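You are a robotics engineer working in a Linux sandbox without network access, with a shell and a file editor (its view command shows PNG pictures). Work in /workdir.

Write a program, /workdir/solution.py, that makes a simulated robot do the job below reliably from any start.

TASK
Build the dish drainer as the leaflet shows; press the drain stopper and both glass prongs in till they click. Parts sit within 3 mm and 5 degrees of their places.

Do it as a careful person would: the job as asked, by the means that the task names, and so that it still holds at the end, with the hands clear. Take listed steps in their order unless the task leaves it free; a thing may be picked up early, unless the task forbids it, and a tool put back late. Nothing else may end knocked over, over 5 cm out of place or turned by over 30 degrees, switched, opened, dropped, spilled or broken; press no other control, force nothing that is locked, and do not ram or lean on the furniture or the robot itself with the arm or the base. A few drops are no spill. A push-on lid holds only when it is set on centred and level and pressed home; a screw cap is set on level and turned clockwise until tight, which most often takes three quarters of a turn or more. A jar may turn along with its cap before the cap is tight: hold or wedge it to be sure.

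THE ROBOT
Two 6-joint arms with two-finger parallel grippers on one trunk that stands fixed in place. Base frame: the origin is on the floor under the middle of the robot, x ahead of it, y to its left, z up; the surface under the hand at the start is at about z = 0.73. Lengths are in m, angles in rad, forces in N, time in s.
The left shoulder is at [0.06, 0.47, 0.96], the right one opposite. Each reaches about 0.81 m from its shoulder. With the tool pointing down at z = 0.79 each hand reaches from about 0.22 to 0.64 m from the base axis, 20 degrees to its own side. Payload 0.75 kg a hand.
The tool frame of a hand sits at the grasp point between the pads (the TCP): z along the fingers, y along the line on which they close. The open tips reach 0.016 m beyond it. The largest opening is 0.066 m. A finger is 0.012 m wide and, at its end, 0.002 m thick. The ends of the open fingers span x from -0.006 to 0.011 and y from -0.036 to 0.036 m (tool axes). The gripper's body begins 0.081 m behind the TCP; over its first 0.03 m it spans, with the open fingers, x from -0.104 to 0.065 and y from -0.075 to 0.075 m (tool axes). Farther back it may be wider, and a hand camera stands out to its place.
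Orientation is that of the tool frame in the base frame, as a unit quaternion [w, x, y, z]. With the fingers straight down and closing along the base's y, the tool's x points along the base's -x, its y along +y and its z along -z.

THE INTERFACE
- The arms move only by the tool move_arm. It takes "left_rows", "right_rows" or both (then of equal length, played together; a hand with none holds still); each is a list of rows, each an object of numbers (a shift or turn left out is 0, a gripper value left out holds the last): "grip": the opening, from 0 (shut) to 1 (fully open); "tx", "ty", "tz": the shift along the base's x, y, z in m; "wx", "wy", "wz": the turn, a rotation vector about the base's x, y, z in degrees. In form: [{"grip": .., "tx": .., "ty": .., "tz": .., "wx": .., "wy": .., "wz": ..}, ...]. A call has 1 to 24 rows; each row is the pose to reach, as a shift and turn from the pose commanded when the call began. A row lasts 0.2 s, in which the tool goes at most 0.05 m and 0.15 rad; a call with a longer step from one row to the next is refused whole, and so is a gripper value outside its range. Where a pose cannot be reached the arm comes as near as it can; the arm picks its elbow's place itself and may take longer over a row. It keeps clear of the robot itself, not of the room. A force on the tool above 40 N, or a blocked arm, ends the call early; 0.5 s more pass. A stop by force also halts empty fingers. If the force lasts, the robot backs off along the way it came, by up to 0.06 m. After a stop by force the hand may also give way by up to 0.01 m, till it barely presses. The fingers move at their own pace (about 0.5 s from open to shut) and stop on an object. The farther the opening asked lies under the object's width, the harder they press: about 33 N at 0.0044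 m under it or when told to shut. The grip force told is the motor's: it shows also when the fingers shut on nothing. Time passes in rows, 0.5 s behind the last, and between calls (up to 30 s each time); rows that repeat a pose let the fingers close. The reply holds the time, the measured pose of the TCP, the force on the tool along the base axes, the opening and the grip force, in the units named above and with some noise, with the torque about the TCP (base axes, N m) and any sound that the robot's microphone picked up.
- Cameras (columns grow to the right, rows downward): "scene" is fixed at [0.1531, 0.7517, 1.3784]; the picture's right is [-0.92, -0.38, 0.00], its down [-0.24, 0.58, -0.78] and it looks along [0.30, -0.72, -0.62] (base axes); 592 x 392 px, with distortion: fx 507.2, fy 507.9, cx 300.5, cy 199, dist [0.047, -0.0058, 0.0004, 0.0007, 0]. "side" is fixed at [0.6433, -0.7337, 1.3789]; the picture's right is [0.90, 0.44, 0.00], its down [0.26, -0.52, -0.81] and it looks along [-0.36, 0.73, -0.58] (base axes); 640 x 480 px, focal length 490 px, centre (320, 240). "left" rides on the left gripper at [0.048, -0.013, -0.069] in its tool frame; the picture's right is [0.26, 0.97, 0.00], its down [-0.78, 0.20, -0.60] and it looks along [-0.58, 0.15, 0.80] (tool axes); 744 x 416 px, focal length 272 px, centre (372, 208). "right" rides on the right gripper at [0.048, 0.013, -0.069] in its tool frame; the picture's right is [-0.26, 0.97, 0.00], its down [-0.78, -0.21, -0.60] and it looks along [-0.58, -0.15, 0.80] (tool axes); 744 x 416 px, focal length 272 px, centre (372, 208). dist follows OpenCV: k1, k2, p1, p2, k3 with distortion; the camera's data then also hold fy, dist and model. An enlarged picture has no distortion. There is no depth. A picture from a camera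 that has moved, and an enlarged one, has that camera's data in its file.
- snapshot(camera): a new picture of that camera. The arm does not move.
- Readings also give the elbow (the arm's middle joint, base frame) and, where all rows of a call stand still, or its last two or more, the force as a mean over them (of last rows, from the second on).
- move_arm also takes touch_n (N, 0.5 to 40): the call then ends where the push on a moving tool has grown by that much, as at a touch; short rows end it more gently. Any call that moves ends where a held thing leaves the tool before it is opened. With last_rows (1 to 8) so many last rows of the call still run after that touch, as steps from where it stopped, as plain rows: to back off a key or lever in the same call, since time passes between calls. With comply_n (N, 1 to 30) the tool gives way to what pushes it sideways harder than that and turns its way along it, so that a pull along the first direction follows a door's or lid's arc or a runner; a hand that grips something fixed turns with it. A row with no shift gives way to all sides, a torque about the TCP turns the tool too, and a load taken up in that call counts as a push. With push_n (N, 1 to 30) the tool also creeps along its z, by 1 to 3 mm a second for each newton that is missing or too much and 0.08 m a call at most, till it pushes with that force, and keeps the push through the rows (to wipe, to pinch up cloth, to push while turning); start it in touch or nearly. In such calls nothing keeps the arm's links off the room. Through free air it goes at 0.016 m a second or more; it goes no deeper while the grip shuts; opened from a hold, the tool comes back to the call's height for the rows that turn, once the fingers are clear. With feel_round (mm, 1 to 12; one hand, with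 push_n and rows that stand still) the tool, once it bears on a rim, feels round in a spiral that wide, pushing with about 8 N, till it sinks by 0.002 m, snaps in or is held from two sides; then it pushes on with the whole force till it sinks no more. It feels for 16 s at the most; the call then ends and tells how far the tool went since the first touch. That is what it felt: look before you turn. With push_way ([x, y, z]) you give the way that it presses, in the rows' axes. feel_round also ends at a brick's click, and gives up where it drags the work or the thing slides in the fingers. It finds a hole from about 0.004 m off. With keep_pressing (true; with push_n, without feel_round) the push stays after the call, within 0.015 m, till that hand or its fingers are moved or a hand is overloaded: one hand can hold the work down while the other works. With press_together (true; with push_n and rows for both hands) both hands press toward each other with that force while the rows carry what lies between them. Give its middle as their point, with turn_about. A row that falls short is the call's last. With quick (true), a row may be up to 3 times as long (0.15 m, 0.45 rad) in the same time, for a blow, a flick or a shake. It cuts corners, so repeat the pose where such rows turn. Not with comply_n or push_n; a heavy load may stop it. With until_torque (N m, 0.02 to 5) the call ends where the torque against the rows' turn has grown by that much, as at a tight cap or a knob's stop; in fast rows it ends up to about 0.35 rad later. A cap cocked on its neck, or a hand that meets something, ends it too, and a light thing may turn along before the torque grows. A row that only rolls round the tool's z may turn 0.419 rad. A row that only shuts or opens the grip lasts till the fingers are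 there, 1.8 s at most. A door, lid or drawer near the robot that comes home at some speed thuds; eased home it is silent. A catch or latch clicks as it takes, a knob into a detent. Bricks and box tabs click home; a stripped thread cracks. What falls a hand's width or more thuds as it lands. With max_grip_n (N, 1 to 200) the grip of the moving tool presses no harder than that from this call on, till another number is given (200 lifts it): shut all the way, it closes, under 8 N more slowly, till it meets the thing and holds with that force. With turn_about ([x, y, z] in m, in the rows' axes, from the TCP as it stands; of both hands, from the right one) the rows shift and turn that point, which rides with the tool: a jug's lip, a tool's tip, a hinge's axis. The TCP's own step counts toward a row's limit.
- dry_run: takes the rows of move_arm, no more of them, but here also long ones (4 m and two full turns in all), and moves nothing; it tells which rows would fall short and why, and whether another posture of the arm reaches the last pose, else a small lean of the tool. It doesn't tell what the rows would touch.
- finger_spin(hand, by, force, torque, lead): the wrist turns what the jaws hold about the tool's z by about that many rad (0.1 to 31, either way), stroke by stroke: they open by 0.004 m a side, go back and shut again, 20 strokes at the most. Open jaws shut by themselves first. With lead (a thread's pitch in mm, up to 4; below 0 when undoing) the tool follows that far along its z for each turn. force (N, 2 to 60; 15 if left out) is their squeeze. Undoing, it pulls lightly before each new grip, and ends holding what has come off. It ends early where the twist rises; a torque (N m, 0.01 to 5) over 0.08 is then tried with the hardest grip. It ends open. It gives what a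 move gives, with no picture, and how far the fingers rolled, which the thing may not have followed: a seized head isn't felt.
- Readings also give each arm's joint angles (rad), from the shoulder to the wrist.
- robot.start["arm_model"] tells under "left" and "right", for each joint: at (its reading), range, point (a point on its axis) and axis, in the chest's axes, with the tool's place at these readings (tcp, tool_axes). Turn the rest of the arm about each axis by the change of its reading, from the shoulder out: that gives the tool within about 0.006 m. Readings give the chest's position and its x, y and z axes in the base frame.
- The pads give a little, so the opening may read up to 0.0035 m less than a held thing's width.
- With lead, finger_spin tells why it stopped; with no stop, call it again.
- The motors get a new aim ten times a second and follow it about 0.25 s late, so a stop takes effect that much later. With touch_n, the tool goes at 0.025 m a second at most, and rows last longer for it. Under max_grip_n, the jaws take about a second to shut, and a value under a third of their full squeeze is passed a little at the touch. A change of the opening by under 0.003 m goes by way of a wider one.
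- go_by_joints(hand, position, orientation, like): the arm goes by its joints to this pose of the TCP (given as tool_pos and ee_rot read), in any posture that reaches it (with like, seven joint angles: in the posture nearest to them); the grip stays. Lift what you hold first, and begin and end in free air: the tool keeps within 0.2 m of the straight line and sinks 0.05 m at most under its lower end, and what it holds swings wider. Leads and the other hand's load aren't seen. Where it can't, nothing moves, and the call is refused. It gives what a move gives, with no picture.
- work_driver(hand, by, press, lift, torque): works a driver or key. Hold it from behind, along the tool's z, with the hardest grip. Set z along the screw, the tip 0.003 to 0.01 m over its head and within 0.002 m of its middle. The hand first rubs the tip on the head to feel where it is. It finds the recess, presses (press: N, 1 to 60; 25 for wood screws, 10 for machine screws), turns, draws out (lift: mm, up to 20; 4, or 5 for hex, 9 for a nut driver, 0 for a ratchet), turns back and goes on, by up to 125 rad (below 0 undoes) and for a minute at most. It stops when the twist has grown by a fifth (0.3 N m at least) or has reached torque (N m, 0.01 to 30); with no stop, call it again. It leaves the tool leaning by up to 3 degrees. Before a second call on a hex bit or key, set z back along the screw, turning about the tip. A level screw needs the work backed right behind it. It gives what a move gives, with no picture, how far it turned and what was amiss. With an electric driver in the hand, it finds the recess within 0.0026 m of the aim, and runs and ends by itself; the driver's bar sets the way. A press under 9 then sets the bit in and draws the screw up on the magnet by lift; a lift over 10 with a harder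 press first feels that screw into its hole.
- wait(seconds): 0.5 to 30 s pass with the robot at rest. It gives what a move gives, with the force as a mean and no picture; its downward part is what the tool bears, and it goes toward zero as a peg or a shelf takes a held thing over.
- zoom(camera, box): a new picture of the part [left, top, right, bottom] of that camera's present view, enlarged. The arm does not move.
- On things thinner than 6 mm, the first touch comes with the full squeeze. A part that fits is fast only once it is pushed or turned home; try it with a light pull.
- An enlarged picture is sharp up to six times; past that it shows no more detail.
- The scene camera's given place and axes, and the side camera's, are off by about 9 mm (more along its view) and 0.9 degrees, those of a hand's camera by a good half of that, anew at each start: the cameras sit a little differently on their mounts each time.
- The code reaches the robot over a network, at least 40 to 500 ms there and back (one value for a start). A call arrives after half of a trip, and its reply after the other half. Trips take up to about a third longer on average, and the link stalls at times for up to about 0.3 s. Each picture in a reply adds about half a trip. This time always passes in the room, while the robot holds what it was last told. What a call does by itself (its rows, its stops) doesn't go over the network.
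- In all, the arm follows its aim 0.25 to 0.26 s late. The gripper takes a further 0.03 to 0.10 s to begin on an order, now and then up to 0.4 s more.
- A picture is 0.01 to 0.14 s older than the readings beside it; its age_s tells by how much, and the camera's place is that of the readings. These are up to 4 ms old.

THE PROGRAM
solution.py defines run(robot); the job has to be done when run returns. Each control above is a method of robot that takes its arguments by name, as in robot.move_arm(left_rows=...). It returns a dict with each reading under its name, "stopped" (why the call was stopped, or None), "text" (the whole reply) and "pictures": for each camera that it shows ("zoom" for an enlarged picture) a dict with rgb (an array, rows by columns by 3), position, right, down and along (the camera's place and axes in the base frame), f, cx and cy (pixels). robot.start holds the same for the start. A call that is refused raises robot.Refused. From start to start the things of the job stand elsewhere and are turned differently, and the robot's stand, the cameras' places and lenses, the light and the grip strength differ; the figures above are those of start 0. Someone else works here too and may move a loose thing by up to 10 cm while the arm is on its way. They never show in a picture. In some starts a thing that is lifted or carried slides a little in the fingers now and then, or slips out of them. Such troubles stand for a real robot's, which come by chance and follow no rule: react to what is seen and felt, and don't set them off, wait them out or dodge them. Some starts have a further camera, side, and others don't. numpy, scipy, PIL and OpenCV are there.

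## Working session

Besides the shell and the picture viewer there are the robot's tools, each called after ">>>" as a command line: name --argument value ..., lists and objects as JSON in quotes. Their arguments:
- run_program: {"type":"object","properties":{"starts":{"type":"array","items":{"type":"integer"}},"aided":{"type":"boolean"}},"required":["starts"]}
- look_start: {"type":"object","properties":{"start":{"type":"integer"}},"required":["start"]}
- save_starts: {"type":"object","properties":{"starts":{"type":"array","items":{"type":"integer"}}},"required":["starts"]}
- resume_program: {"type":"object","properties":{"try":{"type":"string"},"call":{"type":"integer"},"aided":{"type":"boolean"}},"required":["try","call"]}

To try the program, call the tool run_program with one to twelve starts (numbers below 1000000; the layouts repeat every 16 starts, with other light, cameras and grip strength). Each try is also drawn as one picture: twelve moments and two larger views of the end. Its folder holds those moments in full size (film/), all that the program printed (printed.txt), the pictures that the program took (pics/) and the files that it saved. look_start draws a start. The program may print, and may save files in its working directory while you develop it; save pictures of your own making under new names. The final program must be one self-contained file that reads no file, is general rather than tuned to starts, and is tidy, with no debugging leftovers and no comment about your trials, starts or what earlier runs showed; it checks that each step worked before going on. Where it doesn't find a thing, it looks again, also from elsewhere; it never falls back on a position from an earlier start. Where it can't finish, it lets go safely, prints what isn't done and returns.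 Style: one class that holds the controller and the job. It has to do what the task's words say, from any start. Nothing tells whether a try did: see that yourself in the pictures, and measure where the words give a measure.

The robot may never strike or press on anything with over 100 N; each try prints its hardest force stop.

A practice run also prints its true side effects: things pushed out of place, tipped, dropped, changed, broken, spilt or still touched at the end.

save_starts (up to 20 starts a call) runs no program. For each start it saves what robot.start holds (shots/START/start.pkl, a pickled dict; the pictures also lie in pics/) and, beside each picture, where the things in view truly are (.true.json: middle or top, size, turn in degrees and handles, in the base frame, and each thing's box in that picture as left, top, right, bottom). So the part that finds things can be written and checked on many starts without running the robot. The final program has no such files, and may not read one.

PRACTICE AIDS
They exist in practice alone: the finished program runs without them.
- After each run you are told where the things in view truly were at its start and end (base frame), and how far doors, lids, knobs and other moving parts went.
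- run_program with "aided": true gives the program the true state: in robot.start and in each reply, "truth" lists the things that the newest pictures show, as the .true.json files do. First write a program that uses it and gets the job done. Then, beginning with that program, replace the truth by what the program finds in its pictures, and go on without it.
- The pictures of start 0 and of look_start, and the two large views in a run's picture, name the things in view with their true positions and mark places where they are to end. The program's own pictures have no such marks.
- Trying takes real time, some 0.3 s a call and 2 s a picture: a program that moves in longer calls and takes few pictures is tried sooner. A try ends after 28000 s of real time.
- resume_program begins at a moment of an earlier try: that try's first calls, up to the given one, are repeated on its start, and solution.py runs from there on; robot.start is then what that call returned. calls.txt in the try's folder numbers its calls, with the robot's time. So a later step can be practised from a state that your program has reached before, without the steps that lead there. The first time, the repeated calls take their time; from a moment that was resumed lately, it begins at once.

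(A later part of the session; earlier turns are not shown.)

```bash
cd /workdir && cat src/b_vis.py src/c_est.py
```

```text
# ---------------------------------------------------------------- pictures

def camera_pose(picture):
    u, _, v = np.linalg.svd(np.array([picture['right'], picture['down'], picture['along']]).T)
    return frame(picture['position'], u @ v)


def project(view, X):
    return view.centre + view.f * X[..., :2] / np.maximum(X[..., 2:], 1e-4)


def outside(V, low, high):
    """One bit for each side of a viewing pyramid that a point lies beyond."""
    return np.c_[V[:, :2] < low * V[:, 2:], V[:, :2] > high * V[:, 2:]] @ [1, 2, 4, 8]


def facing(view, scene, up, uv):
    """The scene's faces that turn toward the camera near the pixels uv, with their expected colours."""
    low, high = (uv.min(0) - 8 - view.centre) / view.f, (uv.max(0) + 8 - view.centre) / view.f
    corners, colours = [np.zeros((0, 3, 3))], []
    for model, M in scene:
        if np.bitwise_and.reduce(outside(carry(M, model.corners), low, high)):
            continue
        V, N = carry(M, model.V), model.N @ M[:3, :3].T
        keep = ((N * V[model.F[:, 0]]).sum(1) < 0) & (np.bitwise_and.reduce(outside(V, low, high)[model.F], 1) == 0)
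        colour = model.colour[keep]
        colour[:, :3] *= 0.62 + 0.38 * np.maximum(N[keep] @ up, -0.3)[:, None]
        corners.append(V[model.F[keep]])
        colours.append(colour)
    tri = np.concatenate(corners)
    planes = np.cross(tri, np.roll(tri, -1, 1))
    pixels, behind = project(view, tri), (tri[:, :, 2] < MM).any(1)[:, None]
    return Record(planes=planes, volume=(planes[:, 0] * tri[:, 2]).sum(1), colour=np.vstack(colours + [PAINT['table']]),
                  low=np.where(behind, -1e4, pixels.min(1)).T.astype('f4', order='C'),
                  high=np.where(behind, 1e4, pixels.max(1)).T.astype('f4', order='C'))


def cast(view, faces, uv):
    """Expected colour and depth at the pixels uv."""
    u, v = uv.T.astype('f4')[:, :, None]
    i, j = np.nonzero((u >= faces.low[0]) & (u <= faces.high[0]) & (v >= faces.low[1]) & (v <= faces.high[1]))
    rays = np.c_[(uv - view.centre) / view.f, np.ones(len(uv))]
    sides = np.einsum('ikj,ij->ik', faces.planes[j], rays[i])
    hit = (sides <= 0).all(1)
    i, j = i[hit], j[hit]
    z = faces.volume[j] / np.minimum(sides[hit].sum(1), -1e-18)
    order = np.argsort(-z)
    face, depth = np.full(len(uv), -1), np.full(len(uv), 9.0)
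    face[i[order]], depth[i[order]] = j[order], z[order]
    return faces.colour[face], depth


def contour(view, model, M, scene, up, aside=1.5, most=450):
    """Visible edge points of a model at pose M in camera axes, or None where too few show."""
    V = carry(M, model.V)
    front = (((model.N @ M[:3, :3].T) * V[model.F[:, 0]]).sum(1) < 0)[model.pairs]
    code = outside(V, -view.centre / view.f, (view.size - view.centre) / view.f)[model.edges]
    edges = model.edges[((front[:, 0] != front[:, 1]) | (model.sharp & front[:, 0])) & (code[:, 0] & code[:, 1] == 0)]
    A, D = V[edges[:, 0]], V[edges[:, 1]] - V[edges[:, 0]]
    length = np.r_[0, np.cumsum(view.f * norm(np.cross(D, A)) / norm(A + D / 2) ** 2)]
    s = np.arange(1, length[-1], np.clip(length[-1] / 300, 1.5, 4))
    k = np.searchsorted(length, s) - 1
    X, D = A[k] + ((s - length[k]) / np.diff(length)[k])[:, None] * D[k], D[k]
    uv = project(view, X)
    keep = np.flatnonzero((X[:, 2] > 0.01) & (uv > 3).all(1) & (uv < view.size - 4).all(1))
    if len(keep) < 12:
        return None
    keep = keep[np.linspace(0, len(keep) - 1, min(most, len(keep))).astype(int)]
    faces = facing(view, scene, up, uv[keep])
    keep = keep[cast(view, faces, uv[keep])[1] > X[keep, 2] - 0.6 * MM]
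    X, uv, normal = X[keep], uv[keep], np.cross(X[keep], D[keep])[:, :2]
    normal /= norm(normal)[:, None]
    a, b = cast(view, faces, uv + aside * normal)[0], cast(view, faces, uv - aside * normal)[0]
    contrast = np.log((a[:, :3] + 10) / (b[:, :3] + 10))
    light = contrast.mean(1, keepdims=True)
    either = (a[:, 3] != b[:, 3]) & (np.abs(light[:, 0]) < 0.5) & (norm(contrast - light) < 0.2)
    keep = either | (norm(contrast) > 0.12)
    if keep.sum() < 12:
        return None
    # Shadows make slight steps in brightness unreliable, so a change of hue counts in their stead.
    doubt = np.clip(3 * norm(contrast - light), 0, 0.6)[:, None]
    tint = np.where(either[:, None], 1.0, light - np.clip(light, -doubt, doubt) + 4 * (contrast - light))
    tint *= (1 + 0.7 * doubt) / np.maximum(norm(tint), 1e-9)[:, None]
    X, normal = X[keep], normal[keep]
    slope = np.c_[normal, -(normal * X[:, :2]).sum(1) / X[:, 2]] * (view.f / X[:, 2:]) @ M[:3, :3]
    return Record(uv=uv[keep], normal=normal, tint=tint[keep], either=either[keep], depth=X[:, 2],
                  J=np.c_[slope, np.cross(carry(inverse(M), X), slope)])


def edges_across(view, points, reach):
    """Offsets and merits of the strongest edges of the expected colouring across each contour point."""
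    pitch = max(1.0, reach / 18)
    image = view.image if pitch < 1.3 else cv2.GaussianBlur(view.image, (0, 0), 0.45 * pitch)
    s = np.arange(-int(reach / pitch) - 3, int(reach / pitch) + 4) * pitch
    line = points.uv[:, None] + s[:, None] * points.normal[:, None]
    along = (points.normal[:, ::-1] * [pitch, -pitch])[:, None]
    P = np.mean([cv2.remap(image, (line + k * along).astype('f4'), None, cv2.INTER_LINEAR,
                           borderMode=cv2.BORDER_REPLICATE) for k in (-1.5, 0, 1.5)], 0)
    G = P[:, 3:-1] - P[:, 1:-3] + 0.4 * (P[:, 4:] - P[:, :-4])
    R = (G / ((P[:, 4:] + P[:, :-4]) / 2 + 10) * points.tint[:, None]).sum(2)
    R[points.either] = np.abs(R[points.either])
    tops = np.where((R[:, 1:-1] >= R[:, :-2]) & (R[:, 1:-1] > R[:, 2:]), R[:, 1:-1], 0)
    i, j = np.arange(len(R))[:, None], np.argsort(-tops, 1)[:, :4]
    before, peak, after = ((G[i, j + k] * G[i, j + 1]).sum(2) for k in range(3))
    fine = np.clip(0.5 * (after - before) / np.maximum(2 * peak - before - after, 1e-3), -1, 1)
    height = np.maximum(tops[i, j], 0)
    merit = height ** 2 / (height ** 2 + 0.13 ** 2) * np.sqrt(height / (height[:, :1] + 1e-6))
    return s[j + 3] + fine * pitch, merit


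def match(offsets, merit, expected, width):
    """For each contour point, the edge offset near the expected one and the trust in it."""
    share = merit * np.exp(-0.5 * ((offsets - expected[:, None]) / width[:, None]) ** 2)
    total = share.sum(1) + 1e-9
    return (share * offsets).sum(1) / total, (share * merit).sum(1) / (total + 0.1)


# The paints that show in each layer of colour_layers.
LAYERS = [['wood'], ['green'], ['orange'], ['tray', 'floor', 'inner'], ['rim']]
CELL = 0.004
GRID = np.stack(np.meshgrid(np.arange(0.12, 0.85, CELL), np.arange(-0.68, 0.68, CELL), indexing='ij'), -1)


def colour_layers(view, hidden):
    """How far each pixel is wooden, green, orange, dark, or on a thin bright line, and if it shows."""
    L = np.log(cv2.GaussianBlur(view.image, (0, 0), 0.8) + 6)
    shown = L[~hidden][::7]
    grey = shown[np.ptp(shown, axis=1) < 0.4]
    grey = grey if len(grey) > 100 else shown
    L = L - np.median(grey[grey.mean(1) >= np.percentile(grey.mean(1), 60)], 0)
    red, yellow = L[..., 0] - L[..., 1], L[..., 1] - L[..., 2]
    ridge = cv2.morphologyEx(L.mean(2), cv2.MORPH_TOPHAT, np.ones((7, 7)))

    def above(value, low, high):
        return np.clip((value - low) / (high - low), 0, 1)

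    layers = [above(yellow, 0.15, 0.28) * above(red, 0.03, 0.12) * above(-red, -0.52, -0.42),
              above(yellow, 0.2, 0.4) * above(-red, 0.15, 0.3),
              above(yellow, 0.2, 0.4) * above(red, 0.42, 0.55),
              above(-L.mean(2), 0.1, 0.6) * above(-yellow, -0.3, -0.18),
              cv2.dilate(above(ridge, 0.06, 0.2) * above(L.mean(2), -0.4, -0.2), np.ones((3, 3))), np.ones_like(red)]
    return (np.stack(layers, -1) * ~hidden[..., None]).astype('f4')


def footprint_score(layer, triangles):
    """At each cell, how well a layer fills the triangles' outline and leaves a band round it empty."""
    reach = int(np.abs(triangles).max() / CELL) + 6
    inside = np.zeros((2 * reach + 1,) * 2, np.uint8)
    for corners in np.round((triangles[..., ::-1] / CELL + reach) * 16).astype(np.int32):
        cv2.fillConvexPoly(inside, corners, 1, shift=4)
    band = cv2.dilate(inside, np.ones((9, 9))) - cv2.dilate(inside, np.ones((3, 3)))
    kernel = (inside / inside.sum() - band / band.sum()).astype('f4')
    return cv2.filter2D(layer, -1, kernel, borderType=cv2.BORDER_CONSTANT)


class DrainerBuilder:
    """The controller of both arms and the job."""

    # Standard deviations: joint zeros and sag; what they leave unexplained at a posture; camera mount.
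    JOINT_SD = np.r_[np.array([0.7, 0.8, 1, 1.5, 2, 2.5]) * DEG, 0.03, 0.05, 0.15, 0.15]
    DRIFT_SD = np.r_[[1.2 * MM] * 3, [0.3 * DEG] * 3]
    MOUNT_SD = np.r_[3.5 * MM, 3.5 * MM, 7 * MM, [0.4 * DEG] * 3]
    # Plans that cost more than this call for a slide of the base or a change of hands.
    EASY = 1.3

    def __init__(self, robot):
        self.robot = robot
        self.random = np.random.default_rng(0)
        self.meshes = all_meshes()
        self.x, self.P = np.zeros(0), np.zeros((0, 0))
        self.view_slots = [self.new_slot(np.zeros(6)) for _ in range(16)]
        self.table = Record(kind='table', parent=None, rel=flat(z=TABLE), slot=self.new_slot([0, 0, 2 * MM, 0, 0, 0]))
        self.things = []
        self.fixtures = [TABLE_BOX, TRUNK_BOX]
        self.base = self.new_thing('base')
        self.first_place = None
        self.seats = [new_seat(*step) for step in STEPS]
        self.heard = ''
        self.arms = [self.new_arm('left', 1), self.new_arm('right', -1)]
        self.take_readings(robot.start)
        for arm in self.arms:
            arm.command = arm.q.copy()
            arm.camera = Record(kind='camera', parent=arm, slot=self.new_slot(self.MOUNT_SD),
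                                rel=inverse(arm.read) @ camera_pose(robot.start['pictures'][arm.name]))

    # ------------------------------------------------------------ what is where

    def new_slot(self, sd):
        """Adds unknowns to the filter."""
        slot = slice(len(self.x), len(self.x) + len(sd))
        self.x, self.P = np.pad(self.x, (0, len(sd))), np.pad(self.P, (0, len(sd)))
        self.loosen(slot, sd)
        return slot

    def loosen(self, slot, sd, keep=1.0, about=None):
        """Keeps a share of what the filter knows in a slot and adds new uncertainty, given in the axes about."""
        spread = np.diag(sd) if about is None else adjoint(about) * sd
        self.x[slot] *= keep
        self.P[slot] *= keep
        self.P[:, slot] *= keep
        self.P[slot, slot] += spread @ spread.T

    def new_arm(self, name, side):
        shoulder = np.add(self.robot.start['arm_model'][name]['point'][1], self.robot.start['chest position'])
        return Record(kind='arm', name=name, side=side, shoulder=shoulder, q=None, held=None, play=np.zeros(6),
                      joint_slot=self.new_slot(self.JOINT_SD), drift_slot=self.new_slot(self.DRIFT_SD))

    def new_thing(self, kind):
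        thing = Record(kind=kind, mesh=self.meshes[kind], parent=None, rel=np.eye(4), seat=None,
                       slot=self.new_slot(np.zeros(6)))
        self.things.append(thing)
        for part, place in STOCK.get(kind, []):
            along = 3 * MM if part == 'divider' else MM
            self.put(self.new_thing(part), thing, frame(np.array(place) * MM), [along, MM, 0.5 * MM] + [DEG] * 3)
        return thing

    def other(self, arm):
        return self.arms[arm is self.arms[0]]

    def take_readings(self, reply):
        for arm in self.arms:
            w, *xyz = reply[arm.name + '_ee_rot']
            arm.read = frame(reply[arm.name + '_tool_pos'], Rotation.from_quat([*xyz, w]).as_matrix())
            arm.opening = reply[arm.name + '_grip_width']
            arm.force = np.array(reply[arm.name + '_force'])
            q = joints_for(arm.shoulder, arm.read)
            if arm.q is not None:
                keep = np.exp(-norm((q - arm.q) * [1, 1, 1, 0.5, 0.5, 0.3]) / 1.5)
                self.loosen(arm.drift_slot, self.DRIFT_SD * np.sqrt(1 - keep ** 2), keep)
            arm.q = q
        self.heard += str(reply.get('heard', ''))

    def tool_chain(self, arm, q):
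        """The true tool pose at the joint readings q, and how it moves with the filter's unknowns."""
        T, axes, places = forward(arm.shoulder, q)
        weight_at = (T[:3, 3] + places[3]) / 2
        torque = (axes * np.cross(weight_at - places, [0, 0, -1])).sum(1)
        bending = np.c_[np.eye(6), np.diag(torque)[:, 1:5]]
        G = np.zeros((6, len(self.x)))
        G[:, arm.joint_slot] = np.c_[np.cross(places, axes), axes].T @ bending
        T = forward(arm.shoulder, q + bending @ self.x[arm.joint_slot])[0]
        return self.link(T, G, arm.drift_slot)

    def link(self, T, G, slot):
        T = T @ frame(self.x[slot][:3], rot(self.x[slot][3:]))
        G[:, slot] = adjoint(T)
        return T, G

    def chain(self, body, view=None):
        """Pose of a thing or a tool (as it was in a view), and how it moves with the filter's unknowns."""
        if body is None:
            return np.eye(4), np.zeros((6, len(self.x)))
        if body.kind == 'arm':
            T, G = self.tool_chain(body, view.q[body.name] if view else body.q)
            return self.link(T, G, view.slot) if view and body is view.arm else (T, G)
        T, G = self.chain(body.parent, view)
        return self.link(T @ body.rel, G, body.slot) if body.slot else (T @ body.rel, G)

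    def pose(self, body, view=None):
        return self.chain(body, view)[0]

    def put(self, thing, parent, rel, sd):
        """Gives a thing a new place, forgetting the old one."""
        thing.parent, thing.rel = parent, rel
        self.loosen(thing.slot, sd, keep=0)

    def hand_over(self, thing, parent, sd):
        """Lets a thing ride on another body from now on, staying where it is."""
        (T, G), (Tp, Gp) = self.chain(thing), self.chain(parent)
        A = np.eye(len(self.x))
        A[thing.slot] = adjoint(inverse(T)) @ (G - Gp)
        self.P = A @ self.P @ A.T
        self.x[thing.slot] = 0
        thing.parent, thing.rel = parent, inverse(Tp) @ T
        self.loosen(thing.slot, sd)

    def slide_sd(self, T, shift, turn):
        """Uncertainty, in its own axes, of a thing that can slide and spin on a level surface."""
        up = np.abs(T[2, :3])
        return np.r_[0.05 * MM + shift * np.sqrt(np.maximum(1 - up ** 2, 0)), 0.02 * DEG + turn * up]

    def family(self, thing):
        return [thing] + [t for child in self.things if child.parent is thing for t in self.family(child)]

    def located(self):
        roots = [t for t in self.things if t.parent and t.parent.kind in ('table', 'arm')]
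        return [t for root in roots for t in self.family(root)]

    # ------------------------------------------------------------ seeing

    def new_view(self, arm, picture, blur=1.0):
        slot = self.view_slots.pop(0)
        self.view_slots.append(slot)
        self.loosen(slot, blur * np.r_[[0.15 * MM] * 3, [0.05 * DEG] * 3], keep=0)
        q = {a.name: a.q for a in self.arms}
        q[arm.name] = joints_for(arm.shoulder, camera_pose(picture) @ inverse(arm.camera.rel))
        return Record(arm=arm, slot=slot, q=q, camera=arm.camera,
                      fingers=Record(kind='fingers', mesh=finger_mesh(arm.opening), parent=arm, rel=np.eye(4), slot=None),
                      image=picture['rgb'].astype('f4'), size=np.array(picture['rgb'].shape[1::-1]), f=picture['f'],
                      centre=np.array([picture['cx'], picture['cy']]) - 0.5, layers=None)

    def snapshot(self, arm, blur=1.0):
        return self.new_view(arm, self.robot.snapshot(camera=arm.name)['pictures'][arm.name], blur)

    def close_up(self, arm, points):
        """An enlarged picture that takes in the given points."""
        lens = self.robot.start['pictures'][arm.name]
        X = carry(inverse(self.pose(arm.camera)), points)
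        uv = project(Record(f=lens['f'], centre=np.array([lens['cx'], lens['cy']])), X)
        size = np.array(lens['rgb'].shape[1::-1])
        half = size * np.clip(((np.ptp(uv, axis=0) + 16) / size).max(), 0.2, 1) / 2
        if half[0] > 0.42 * size[0]:
            return self.snapshot(arm)
        middle = np.clip((uv.min(0) + uv.max(0)) / 2, half, size - half)
        box = [int(v) for v in np.r_[middle - half, middle + half]]
        return self.new_view(arm, self.robot.zoom(camera=arm.name, box=box)['pictures']['zoom'])

    def scene(self, view):
        """All models with their poses in a view's camera axes, and the way up in those axes."""
        W = inverse(self.pose(view.camera, view))
        scene = [(t.mesh, W @ self.pose(t, view)) for t in self.located() + [view.fingers]]
        far = self.other(view.arm)
        if far.held:
            scene.append((finger_mesh(far.opening), W @ self.pose(far)))
        return scene, W[:3, 2]

    def fit(self, view, thing, need=0.45):
        """Fits a thing's edges in a view and, if enough of them are there, tells the filter.

        Returns the share of the edge points that were found, and their number.
        """
        prior, support, count, shrink = self.x.copy(), 0.0, 0, 1.0
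        for _ in range(4):
            (C, Gc), (T, G) = self.chain(view.camera, view), self.chain(thing, view)
            H = adjoint(inverse(T)) @ (G - Gc)
            S = H @ self.P @ H.T + 1e-12 * np.eye(6)
            points = contour(view, thing.mesh, inverse(C) @ T, *self.scene(view))
            if points is None:
                self.x = prior
                return 0.0, count
            J, mean, stiffness = points.J, H @ (prior - self.x), np.linalg.inv(S)
            spread = np.minimum(np.sqrt(((J @ S) * J).sum(1)), 30) * shrink
            noise = np.hypot(0.6, 0.12 * MM * view.f / points.depth)
            offsets, merit = edges_across(view, points, 4 + 3 * np.percentile(spread, 80))
            step = np.zeros(6)
            if shrink == 1 and spread.mean() > 1.5:
                step = self.best_guess(J, S, offsets, merit, np.hypot(0.3 * spread, 1))
            for scale in (0.6, 0.45, 0.3, 0.2, 0.15, 0.1, 0.07):
                width = np.hypot(scale * spread, 1.2 * noise)
                found, trust = match(offsets, merit, J @ step, width)
                weight = trust / width ** 2 * min(0.3, 50 / len(J))
                information = (J.T * weight) @ J
                step = np.linalg.solve(information + stiffness, J.T @ (weight * found) + stiffness @ mean)
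            gain = self.P @ H.T @ stiffness
            self.x = prior + gain @ (step - mean)
            support, count = np.average(trust, weights=np.where(points.either, 0.3, 1)), len(J)
            if spread.mean() < 2.5 and np.abs(J @ step).mean() < 1.5:
                break
            shrink *= 0.3
        if support < need:
            self.x = prior
        else:
            self.P = self.P - gain @ (S - np.linalg.inv(information + stiffness)) @ gain.T
            self.P = (self.P + self.P.T) / 2
        return support, count

    def best_guess(self, J, S, offsets, merit, width):
        """Of many likely small motions of a model, the one that lays most of its contour on edges."""
        few = slice(None, None, max(1, len(J) // 70))
        root = np.linalg.cholesky(S)
        draws = np.vstack([np.zeros(6), 1.2 * self.random.normal(size=(700, 6))])
        for _ in range(3):
            miss = (offsets[few] - (draws @ (J[few] @ root).T)[:, :, None]) / width[few, None]
            score = (merit[few] / (1 + 0.5 * miss ** 2)).max(2).mean(1) - 0.002 * (draws ** 2).sum(1)
            best = draws[np.argsort(-score)[:8]]
            draws = np.vstack([best, np.repeat(best, 30, 0) + 0.3 * self.random.normal(size=(240, 6))])
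        return root @ best[0]

    def fit_all(self, views, things, need=0.45):
        """Fits things in views; returns the share of all their edge points that were found."""
        results = np.array([self.fit(view, thing, need) for thing in things for view in views])
        return results.prod(1).sum() / max(results[:, 1].sum(), 25)

    def layers_at(self, views, height):
        """The views' colour layers laid on a level plane."""
        total = 0
        for view in views:
            W = inverse(self.pose(view.camera, view))
            if view.layers is None:
                hidden = np.zeros(view.image.shape[:2], np.uint8)
                model = view.fingers.mesh
                corners = project(view, carry(W @ self.pose(view.fingers, view), model.V))[model.F]
                for triangle in np.clip(corners, -5000, 5000).astype(np.int32):
                    cv2.fillConvexPoly(hidden, triangle, 1)
                view.layers = colour_layers(view, cv2.dilate(hidden, np.ones((9, 9))) > 0)
            X = carry(W, np.dstack([GRID, np.full(GRID.shape[:2], TABLE + height)]))
            total = total + cv2.remap(view.layers, project(view, X).astype('f4'), None, cv2.INTER_LINEAR)
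        return total[..., :-1] / np.maximum(total[..., -1:], 0.7)

    def candidates(self, thing, views, rest, near):
        """Poses on the table, best first, at which the colours suit a thing that lies as in rest."""
        self.put(thing, self.table, rest, np.zeros(6))
        patches = {}
        for member in self.family(thing):
            corners = carry(inverse(self.pose(self.table)) @ self.pose(member), member.mesh.V)[member.mesh.F]
            for index, paints in enumerate(LAYERS):
                if set(paints) & set(member.mesh.paint):
                    patches.setdefault(index, []).extend(corners[np.isin(member.mesh.paint, paints)])
        thing.parent = None
        yaws = np.arange(0, 360, 5 if thing.mesh.half.max() > 0.06 else 12) * DEG
        scores = np.ones((len(yaws),) + GRID.shape[:2], 'f4')
        for index, patch in patches.items():
            patch = np.array(patch)
            layer = self.layers_at(views, patch[..., 2].max() - 5 * MM)[..., index].copy()
            area = np.cross(patch[:, 1] - patch[:, 0], patch[:, 2] - patch[:, 0])[:, 2]
            patch = patch[area > 0.02 * area.max()]
            for k, yaw in enumerate(yaws):
                scores[k] *= 0.1 + np.maximum(footprint_score(layer, carry(flat(yaw=yaw), patch)[..., :2]), 0)
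        best = scores.max(0) ** (1 / len(patches)) - 0.1
        if near is not None:
            best[norm(GRID - near[0][:2]) > near[1]] = 0
        taken = [self.box(known) for known in self.located() if known.parent is self.table]
        if self.first_place is not None:
            taken.append((self.first_place @ flat(0.35), np.array([0.2, 0.2, 1])))
        for T, half in taken:
            best[box_distance(np.dstack([GRID, np.full(best.shape, T[2, 3])]), (T, half)) < 8 * MM] = 0
        found = []
        while len(found) < 4 and best.max() > max(0.08, 0.5 * found[0][0] if found else 0):
            cell = np.unravel_index(best.argmax(), best.shape)
            found.append((best[cell], flat(*GRID[cell], 0, yaws[scores[(slice(None), *cell)].argmax()]) @ rest))
            best[norm(GRID - GRID[cell]) < 0.7 * thing.mesh.half.max() + 0.01] = 0
        return found

    def find(self, thing, views, near=None):
        """Searches views for a thing on the table, anywhere or within near = (point, radius)."""
        guesses = self.candidates(thing, views, np.eye(4), near)
        if thing.kind == 'base':
            guesses = [(score, rel @ flat(yaw=turn)) for score, rel in guesses[:2] for turn in (0, np.pi)]
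        before, trials = (self.x, self.P), []
        for score, rel in guesses:
            self.x, self.P = before[0].copy(), before[1].copy()
            self.put(thing, self.table, rel, self.slide_sd(rel, 5 * MM, min(4 * MM / thing.mesh.half.max(), 8 * DEG)))
            support = self.fit_all(self.clearest(views, thing), self.family(thing))
            trials.append((support + score, support, rel, self.x, self.P))
        trials = [t for t in trials if t[1] > 0.45]
        if trials:
            thing.rel, self.x, self.P = max(trials, key=lambda t: t[0])[2:]
        else:
            thing.parent, (self.x, self.P) = None, before
        return bool(trials)

    def clearest(self, views, thing):
        """The views that show most of a thing, two of each hand at the most."""
        shown = []
        for view in views:
            M = inverse(self.pose(view.camera, view)) @ self.pose(thing, view)
            points = contour(view, thing.mesh, M, *self.scene(view))
            if points is not None:
                shown.append((len(points.uv), view))
        shown.sort(key=lambda s: -s[0])
        best = []
        for count, view in shown:
            if count > 0.4 * shown[0][0] and sum(v.arm is view.arm for v in best) < 2:
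                best.append(view)
        return best

    def box(self, thing):
        return self.pose(thing) @ frame(thing.mesh.middle), thing.mesh.half
```

```bash
cd /workdir && cat src/d_move.py src/e_plan.py
```

```text
    # ------------------------------------------------------------ moving

    def joints_to(self, arm, T):
        """The joint readings at which the tool truly has the pose T, or comes nearest to it."""
        q = joints_for(arm.shoulder, T)
        for _ in range(3):
            read = T @ inverse(self.tool_chain(arm, q)[0]) @ forward(arm.shoulder, q)[0]
            q = joints_for(arm.shoulder, drawn_in(arm.shoulder, read, REACH))
        return q

    def send(self, arm, commands, opening=None):
        """Plays joint commands as rows. Raises RuntimeError where the robot ends them early."""
        grip = {} if opening is None else {'grip': float(np.clip(opening / OPENING, 0, 1))}
        dense = [arm.command]
        for q in commands:
            step = gap(forward(arm.shoulder, dense[-1])[0], forward(arm.shoulder, q)[0])
            dense.extend(np.linspace(dense[-1], q, 2 + int(max(norm(step[:3]) / 0.045, norm(step[3:]) / 0.14)))[1:])
        for first in range(1, len(dense), 24):
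            origin, batch = forward(arm.shoulder, arm.command)[0], dense[first:first + 24]
            steps = [gap(origin, forward(arm.shoulder, q)[0]) / [1, 1, 1, DEG, DEG, DEG] for q in batch]
            rows = [dict(zip(('tx', 'ty', 'tz', 'wx', 'wy', 'wz'), step.tolist()), **grip) for step in steps]
            reply = self.robot.move_arm(**{arm.name + '_rows': rows})
            self.take_readings(reply)
            arm.command = batch[-1]
            trouble = reply['stopped'] or next((key for key in reply if 'out of reach' in key), None)
            if trouble:
                arm.command, arm.play = arm.q, np.zeros(6)
                raise RuntimeError(trouble)

    def follow(self, arm, waypoints, pace=0.035, opening=None, push=None):
        """Moves through joint waypoints at a pace per row, leading each joint by its friction.

        With push, the hand may touch something, and ends up pressing down with about that many newtons.
        """
        Q = np.array([arm.q, *waypoints])
        poses = [forward(arm.shoulder, q)[0] for q in Q]
        steps = np.array([gap(a, b) for a, b in zip(poses, poses[1:])])
        lengths = np.max([norm(steps[:, :3]), 0.28 * norm(steps[:, 3:]), 0.15 * np.abs(np.diff(Q, axis=0)).max(1)], 0)
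        clock = np.r_[0, np.cumsum(lengths / pace + 1e-9)]
        ticks = np.linspace(0, clock[-1], 2 + int(clock[-1]))
        path = np.array([np.interp(ticks, clock, joint) for joint in Q.T]).T
        commands = []
        for q, change in zip(path, np.diff(path, axis=0, append=path[-1:])):
            arm.play = np.clip(arm.play + 10 * change, -FRICTION_PLAY, FRICTION_PLAY)
            commands.append(q + arm.play)
        if push:
            point = self.pose(arm.held or arm)[:3, 3]
            commands = list(commands - push * SOFTNESS * jacobian(arm.shoulder, arm.q, point)[2])
        far = int(lengths.sum() > 0.02)
        self.send(arm, commands + commands[-1:] * far, opening)
        if push is None:
            arm.command = arm.command + (1 if far else 0.6) * (arm.q + arm.play - arm.command)

    def straight(self, arm, start, goal):
        step = gap(start, goal)
        shares = np.linspace(0, 1, 2 + int(norm(step[:3]) / 0.012))[1:]
        return [self.joints_to(arm, moved(start, share * step)) for share in shares]

    def line(self, arm, goal, pace=0.02, opening=None, push=None):
        self.follow(arm, self.straight(arm, self.pose(arm), goal), pace, opening, push)

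    def steer(self, arm, goal, slack=0.8 * DEG, push=None):
        """A small, exact move. Shoulder and elbow stick, so they are not reversed for a slight tilt."""
        step = self.joints_to(arm, goal) - arm.q
        J = jacobian(arm.shoulder, arm.q, self.pose(arm.held or arm)[:3, 3])
        weights, wanted, free = np.array([1, 1, 0.3, 0.03, 0.03, 0.1]), J @ step, np.ones(6)
        for joint in (2, 1):
            if step[joint] * arm.play[joint] < 0:
                fewer = free * (np.arange(6) != joint)
                trial = np.linalg.lstsq(weights[:, None] * J * fewer, weights * wanted, rcond=1e-9)[0]
                miss = J @ trial - wanted
                if norm(miss[3:]) < slack and abs(miss[2]) < 1.5 * MM:
                    step, free = trial, fewer
        self.follow(arm, [arm.q + step], 0.006, push=push)

    def relax(self, arm):
        """Takes all load off the joints, so that the hand stays put when it lets go."""
        arm.play = np.zeros(6)
        self.send(arm, np.linspace(arm.command, arm.q, 3)[1:])

    def set_grip(self, arm, opening):
        self.send(arm, [arm.command], opening)

    # ------------------------------------------------------------ keeping clear

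    def balls(self, arm, q):
        """Balls in the base frame that cover an arm's hand, its forearm and what it holds."""
        T, _, places = forward(arm.shoulder, q)
        hand = self.carried_balls(arm)
        return np.vstack([np.c_[carry(T, hand[:, :3]), hand[:, 3]],
                          np.c_[np.linspace(places[2], places[3], 7), np.full(7, 0.045)]])

    def carried_balls(self, arm):
        balls = hand_balls(arm.opening, arm.side)
        if arm.held:
            corners = carry(self.in_hand(arm), arm.held.mesh.corners)
            balls = np.vstack([balls, np.c_[corners, np.full(8, 3 * MM)]])
        return balls

    def in_hand(self, arm):
        return inverse(self.pose(arm)) @ self.pose(arm.held)

    def obstacles(self, but=()):
        standing = [t for t in self.located() if t.parent.kind != 'arm' and not any(t is b for b in but)]
        return self.fixtures + [self.box(t) for t in standing]

    def crowding(self, poses, balls, boxes, margin):
        """A cost for tool poses that rises from 0 at the margin to 4 where a ball touches a box."""
        centres = carry(poses, balls[:, :3])
        room = np.min([box_distance(centres, box) for box in boxes], 0) - balls[:, 3]
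        return 4 * np.maximum(1 - room / margin, 0).max(-1) ** 2

    def elbow_room(self, arm, waypoints):
        """The least distance to the other arm on a way."""
        far = self.balls(self.other(arm), self.other(arm).q)
        near = np.vstack([self.balls(arm, q) for q in waypoints])
        return (norm(near[:, None, :3] - far[:, :3]) - near[:, 3:] - far[:, 3]).min()

    def route(self, arm, goal):
        """Joint waypoints to a pose, rising only as far as is needed to clear things."""
        start, balls, boxes = self.pose(arm), self.carried_balls(arm), self.obstacles()
        options = []
        for level in TABLE + np.array([0, 0.1, 0.15, 0.2, 0.29]):
            up, over = (raised(T, max(level - (carry(T, balls[:, :3])[:, 2] - balls[:, 3]).min(), 0))
                        for T in (start, goal))
            up, over = (drawn_in(arm.shoulder, high, max(0.565, norm(wrist_of(low) - arm.shoulder)))
                        for high, low in ((up, start), (over, goal)))
            across = np.linspace(self.joints_to(arm, up), self.joints_to(arm, over), 16)
            poses = np.array([self.tool_chain(arm, q)[0] for q in across])
            options.append((self.crowding(poses, balls, boxes, 0.03).max() + 0.5 * level, level, up, over, across))
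        _, _, up, over, across = min(options, key=lambda option: option[:2])
        return self.straight(arm, start, up) + list(across[1:]) + self.straight(arm, over, goal)

    def travel(self, arm, goal, opening=None):
        way = self.route(arm, goal)
        if self.elbow_room(arm, way) < 0.04:
            self.park(self.other(arm))
        self.follow(arm, way, 0.028 if arm.held else 0.04, opening)

    def park(self, arm):
        self.follow(arm, self.route(arm, frame((0.36, 0.42 * arm.side, 1.03), attitude(0, 0))))

    def watch(self, arm, points, distance, tilt, avoid=(), unlike=None):
        """Brings a free hand to where its camera has a clear sight of the points.

        It keeps away from the other arm and from that arm's postures in avoid, and from the pose unlike.
        """
        sight = np.array([-0.37, 0.14 * arm.side, 0.92])
        choices = np.array(list(product(range(0, 360, 15), range(-30, 50, 15), (0.17, 0.2, 0.24, 0.28, 0.33, 0.4, 0.5))))
        poses = np.array([frame(points.mean(0), attitude(h, t)) @ frame(-d * sight - arm.camera.rel[:3, 3])
                          for h, t, d in choices])
        cost = strain(arm.shoulder, poses) + np.abs(choices[:, 1] - tilt) / 50 + 8 * np.abs(choices[:, 2] - distance)
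        poses, cost = poses[cost < 6], cost[cost < 6]
        if not len(poses):
            return False
        balls, other = hand_balls(OPENING, arm.side), self.other(arm)
        far = np.vstack([self.balls(other, q) for q in [other.q, *avoid]])
        cost += self.crowding(poses, balls, self.obstacles(), 0.05) ** 2
        rays = points + np.linspace(0.06, 0.9, 22)[:, None, None, None] * ((poses @ arm.camera.rel)[:, None, :3, 3] - points)
        for thing in self.located():
            if thing.parent.kind != 'arm' and box_distance(points, self.box(thing)).min() > 0:
                cost += (box_distance(rays, self.box(thing)) < 4 * MM).any(0).mean(1) * (0.5 if thing.kind == 'hoop' else 2)
        for k in np.argsort(cost)[:150]:
            room = (norm(carry(poses[k], balls[:, :3])[:, None] - far[:, :3]) - balls[:, 3:] - far[:, 3]).min()
            blocked = (norm(rays[:, k, :, None] - far[:, :3]) < far[:, 3]).any((0, 2)).mean()
            cost[k] += 10 * max(1 - room / 0.07, 0) ** 2 + 2 * blocked - 100
        if unlike is not None:
            cost += 1.5 * np.exp(-(norm(poses[:, :3, 3] - unlike[:3, 3]) / 0.07) ** 2)
        for k in np.argsort(cost)[:12]:
            way = self.route(arm, poses[k])
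            if self.elbow_room(arm, way) > 0.03:
                if norm(way[-1] - arm.q) > 0.08:
                    self.follow(arm, way, 0.04, OPENING)
                return True
        return False
    # ------------------------------------------------------------ planning

    def seat_pose(self, seat):
        if seat.kind == 'divider':
            return self.pose(self.fitted('cup')[0]) @ seat.rel
        T = self.pose(self.base) @ seat.rel
        rails = self.fitted('rail')
        if seat.kind == 'hoop' and len(rails) == 2:
            a, b = (carry(self.pose(rail), [seat.rel[:3, 3] * [1, 0, 0] - rail.rel[:3, 3] * [1, 0, 0]])[0] for rail in rails)
            T = flat(*(a + b)[:2] / 2, T[2, 3], np.arctan2(a[0] - b[0], b[1] - a[1]))
        return T

    def fitted(self, kind):
        return [seat.part for seat in self.seats if seat.kind == kind and seat.part]

    def holds(self, kind):
        """Ways to hold a part. Each has tool poses in the part's axes that differ only by its symmetry."""
        found = []
        for rank, (height, width, opening, heading, step, most) in enumerate(HOLDS[kind]):
            for tilt, lean in product(range(-most, most + 1, 5), (0, -12, 12, -22, 22) if kind == 'rail' else (0,)):
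                tools = [frame((0, 0, height * MM), attitude(h, tilt, lean)) @ frame(-PAD) for h in range(heading, 360, step)]
                found.append(Record(tools=np.array(tools), width=width * MM, opening=opening * MM,
                                    cost=0.5 * (tilt / most) ** 2 + 0.5 * rank + abs(lean) / 15))
        return found

    def grasp_costs(self, arm, holds, T, lift, part=None):
        """For each hold the cost of its tool poses on a part at T; with part, its surroundings count too."""
        costs = []
        if part:
            beside = self.obstacles(but=(part, self.base))
            below = [self.box(self.base), (T @ frame(part.mesh.middle), part.mesh.half)]
        poses = T @ np.concatenate([hold.tools for hold in holds])
        effort = np.maximum(strain(arm.shoulder, poses), strain(arm.shoulder, raised(poses, lift)))
        for hold, cost in zip(holds, np.split(effort, np.cumsum([len(hold.tools) for hold in holds]))):
            if part and cost.min() < 10:
                balls = hand_balls(hold.opening, arm.side)
                cost = (cost + self.crowding(T @ hold.tools, balls, beside, 3 * MM + 0.6 * balls[:, 3])
                        + self.crowding(T @ hold.tools, balls[balls[:, 2] < -0.06], below, 0.015))
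            costs.append(cost)
        return costs

    def pick_options(self, kind):
        """Each loose part of a kind with each arm, and the costs of taking it by each hold."""
        holds = self.holds(kind)
        return holds, [(part, arm, self.grasp_costs(arm, holds, self.pose(part), 0.05, part))
                       for part in self.located() if part.kind == kind and not part.seat for arm in self.arms]

    def best_plan(self, seat):
        """The cheapest way to bring some part to a seat."""
        holds, options = self.pick_options(seat.kind)
        plans = []
        for part, arm, picks in options:
            puts = self.grasp_costs(arm, holds, self.seat_pose(seat), seat.lift, part)
            for hold, pick, put in zip(holds, picks, puts):
                tool = hold.tools[pick.argmin()]
                plans.append(Record(cost=hold.cost + pick.min() + put.min(), part=part, arm=arm, hold=hold, seat=seat,
                                    tool=tool, spin=hold.tools[put.argmin()] @ inverse(tool)))
        if not plans:
            raise RuntimeError('no %s is in sight' % seat.kind)
        return min(plans, key=lambda plan: plan.cost)

    def base_ways(self):
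        """Shifts of the base that are free of other things, each with the corner of its way."""
        T, half = self.box(self.base)
        others = [t for t in self.located() if t.parent is self.table and t is not self.base]
        outline = np.array(list(product(np.linspace(-1, 1, 13), np.linspace(-1, 1, 7), [0])))
        points = np.vstack([carry(self.box(t)[0], outline * t.mesh.half) for t in others]) * [1, 1, 0] + [0, 0, T[2, 3]]
        margin = np.minimum(box_distance(points, (T, half)) - MM, 0.012)
        home = self.first_place[:3, 3] - self.pose(self.base)[:3, 3]
        ways = []
        for dx, dy in product(np.arange(-0.1, 0.011, 0.0125), np.arange(-0.24, 0.241, 0.015)):
            shift = (home + [dx, dy, 0]) * [1, 1, 0]
            for corner in (shift / 2, shift * [1, 0, 0], shift * [0, 1, 0]):
                stops = np.vstack([np.linspace(0, corner, 6), np.linspace(corner, shift, 6)])
                if (box_distance(points - stops[:, None], (T, half)) > margin).all():
                    ways.append((shift, corner))
                    break
        return ways

    def shift_costs(self, seats, shifts):
        """For each shift of the base, the cost of serving each of the seats."""
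        table, known = [], {}
        for seat in seats:
            if seat.kind not in known:
                known[seat.kind] = self.pick_options(seat.kind)
            holds, options = known[seat.kind]
            T = self.pose(self.base) @ (flat(*np.array(CUP) * MM, 8 * MM) if seat.kind == 'divider' else np.eye(4)) @ seat.rel
            poses = np.array([frame(shift) for shift in shifts])[:, None] @ T @ np.concatenate([h.tools for h in holds])
            best = np.full(len(shifts), 1e3)
            for arm in self.arms:
                picks = [[h.cost + c.min() for h, c in zip(holds, costs)] for _, a, costs in options if a is arm]
                if picks and np.min(picks) < 10:
                    puts = [strain(arm.shoulder, raised(poses.reshape(-1, 4, 4), lift)) for lift in (0, seat.lift)]
                    picks = np.repeat(np.min(picks, 0), [len(h.tools) for h in holds])
                    best = np.minimum(best, (np.max(puts, 0).reshape(len(shifts), -1) + picks).min(1))
            table.append(best)
        return np.array(table).T

    def rim_hold(self, stops):
        """The cheapest pinch on the base's rim for sliding it by the given shifts: cost, arm and tool pose."""
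        spots = ([(x, y, 0) for x in (-100, -50, 0, 50, 100) for y in (-103, 103)]
                 + [(x, y, 90) for x in (-158, 158) for y in (-60, 0, 60)])
        choices = [(x, y, heading + turn, tilt) for x, y, heading in spots for turn in (0, 180) for tilt in (-25, 0, 25)]
        tools = np.array([frame(np.array([x, y, 17]) * MM, attitude(h, t)) @ frame(-PAD) for x, y, h, t in choices])
        base, options = self.pose(self.base), []
        own = [self.box(t) for t in self.family(self.base)[1:]] + [TABLE_BOX]
        lever = np.abs(np.cross((base @ tools)[:, :3, 3] - base[:3, 3], stops[-1] / norm(stops[-1]))[:, 2])
        for arm in (a for a in self.arms if not a.held):
            balls = hand_balls(0.016, arm.side)
            margin = 3 * MM + 0.6 * balls[:, 3]
            along = [frame(stop) @ base @ tools for stop in [np.zeros(3), *stops]]
            cost = np.max([strain(arm.shoulder, poses) + self.crowding(poses, balls, self.obstacles(self.family(self.base)), margin)
                           for poses in along], 0)
            cost += self.crowding(base @ tools, balls, own, margin) + 6 * lever + np.abs(choices)[:, 3] / 80
            options.append((cost.min(), arm, tools[cost.argmin()]))
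        return min(options, key=lambda option: option[0])

    def best_slide(self, seat):
        """A slide of the base that eases this seat and, as far as it can, the later ones; or None."""
        ways = [(np.zeros(3), None)] + self.base_ways()
        shifts = np.array([shift for shift, _ in ways])
        later = [s for s in self.seats if not s.part and s is not seat]
        costs = self.shift_costs([seat] + later, shifts)
        weights = np.array([0.5 if s.kind == seat.kind else 0.15 for s in later])
        total = costs[:, 0] + np.minimum(costs[:, 1:], 2.5) @ weights + 2 * norm(shifts)
        for k in np.argsort(total)[:15]:
            if norm(shifts[k]) > 0.02 and total[k] < total[0] - 0.5 and costs[k, 0] < costs[0, 0] - 0.3:
                stops = ways[k][::-1]
                cost, arm, tool = self.rim_hold(stops)
                if cost < 3:
                    return Record(arm=arm, tool=tool, stops=stops)
        return None
```

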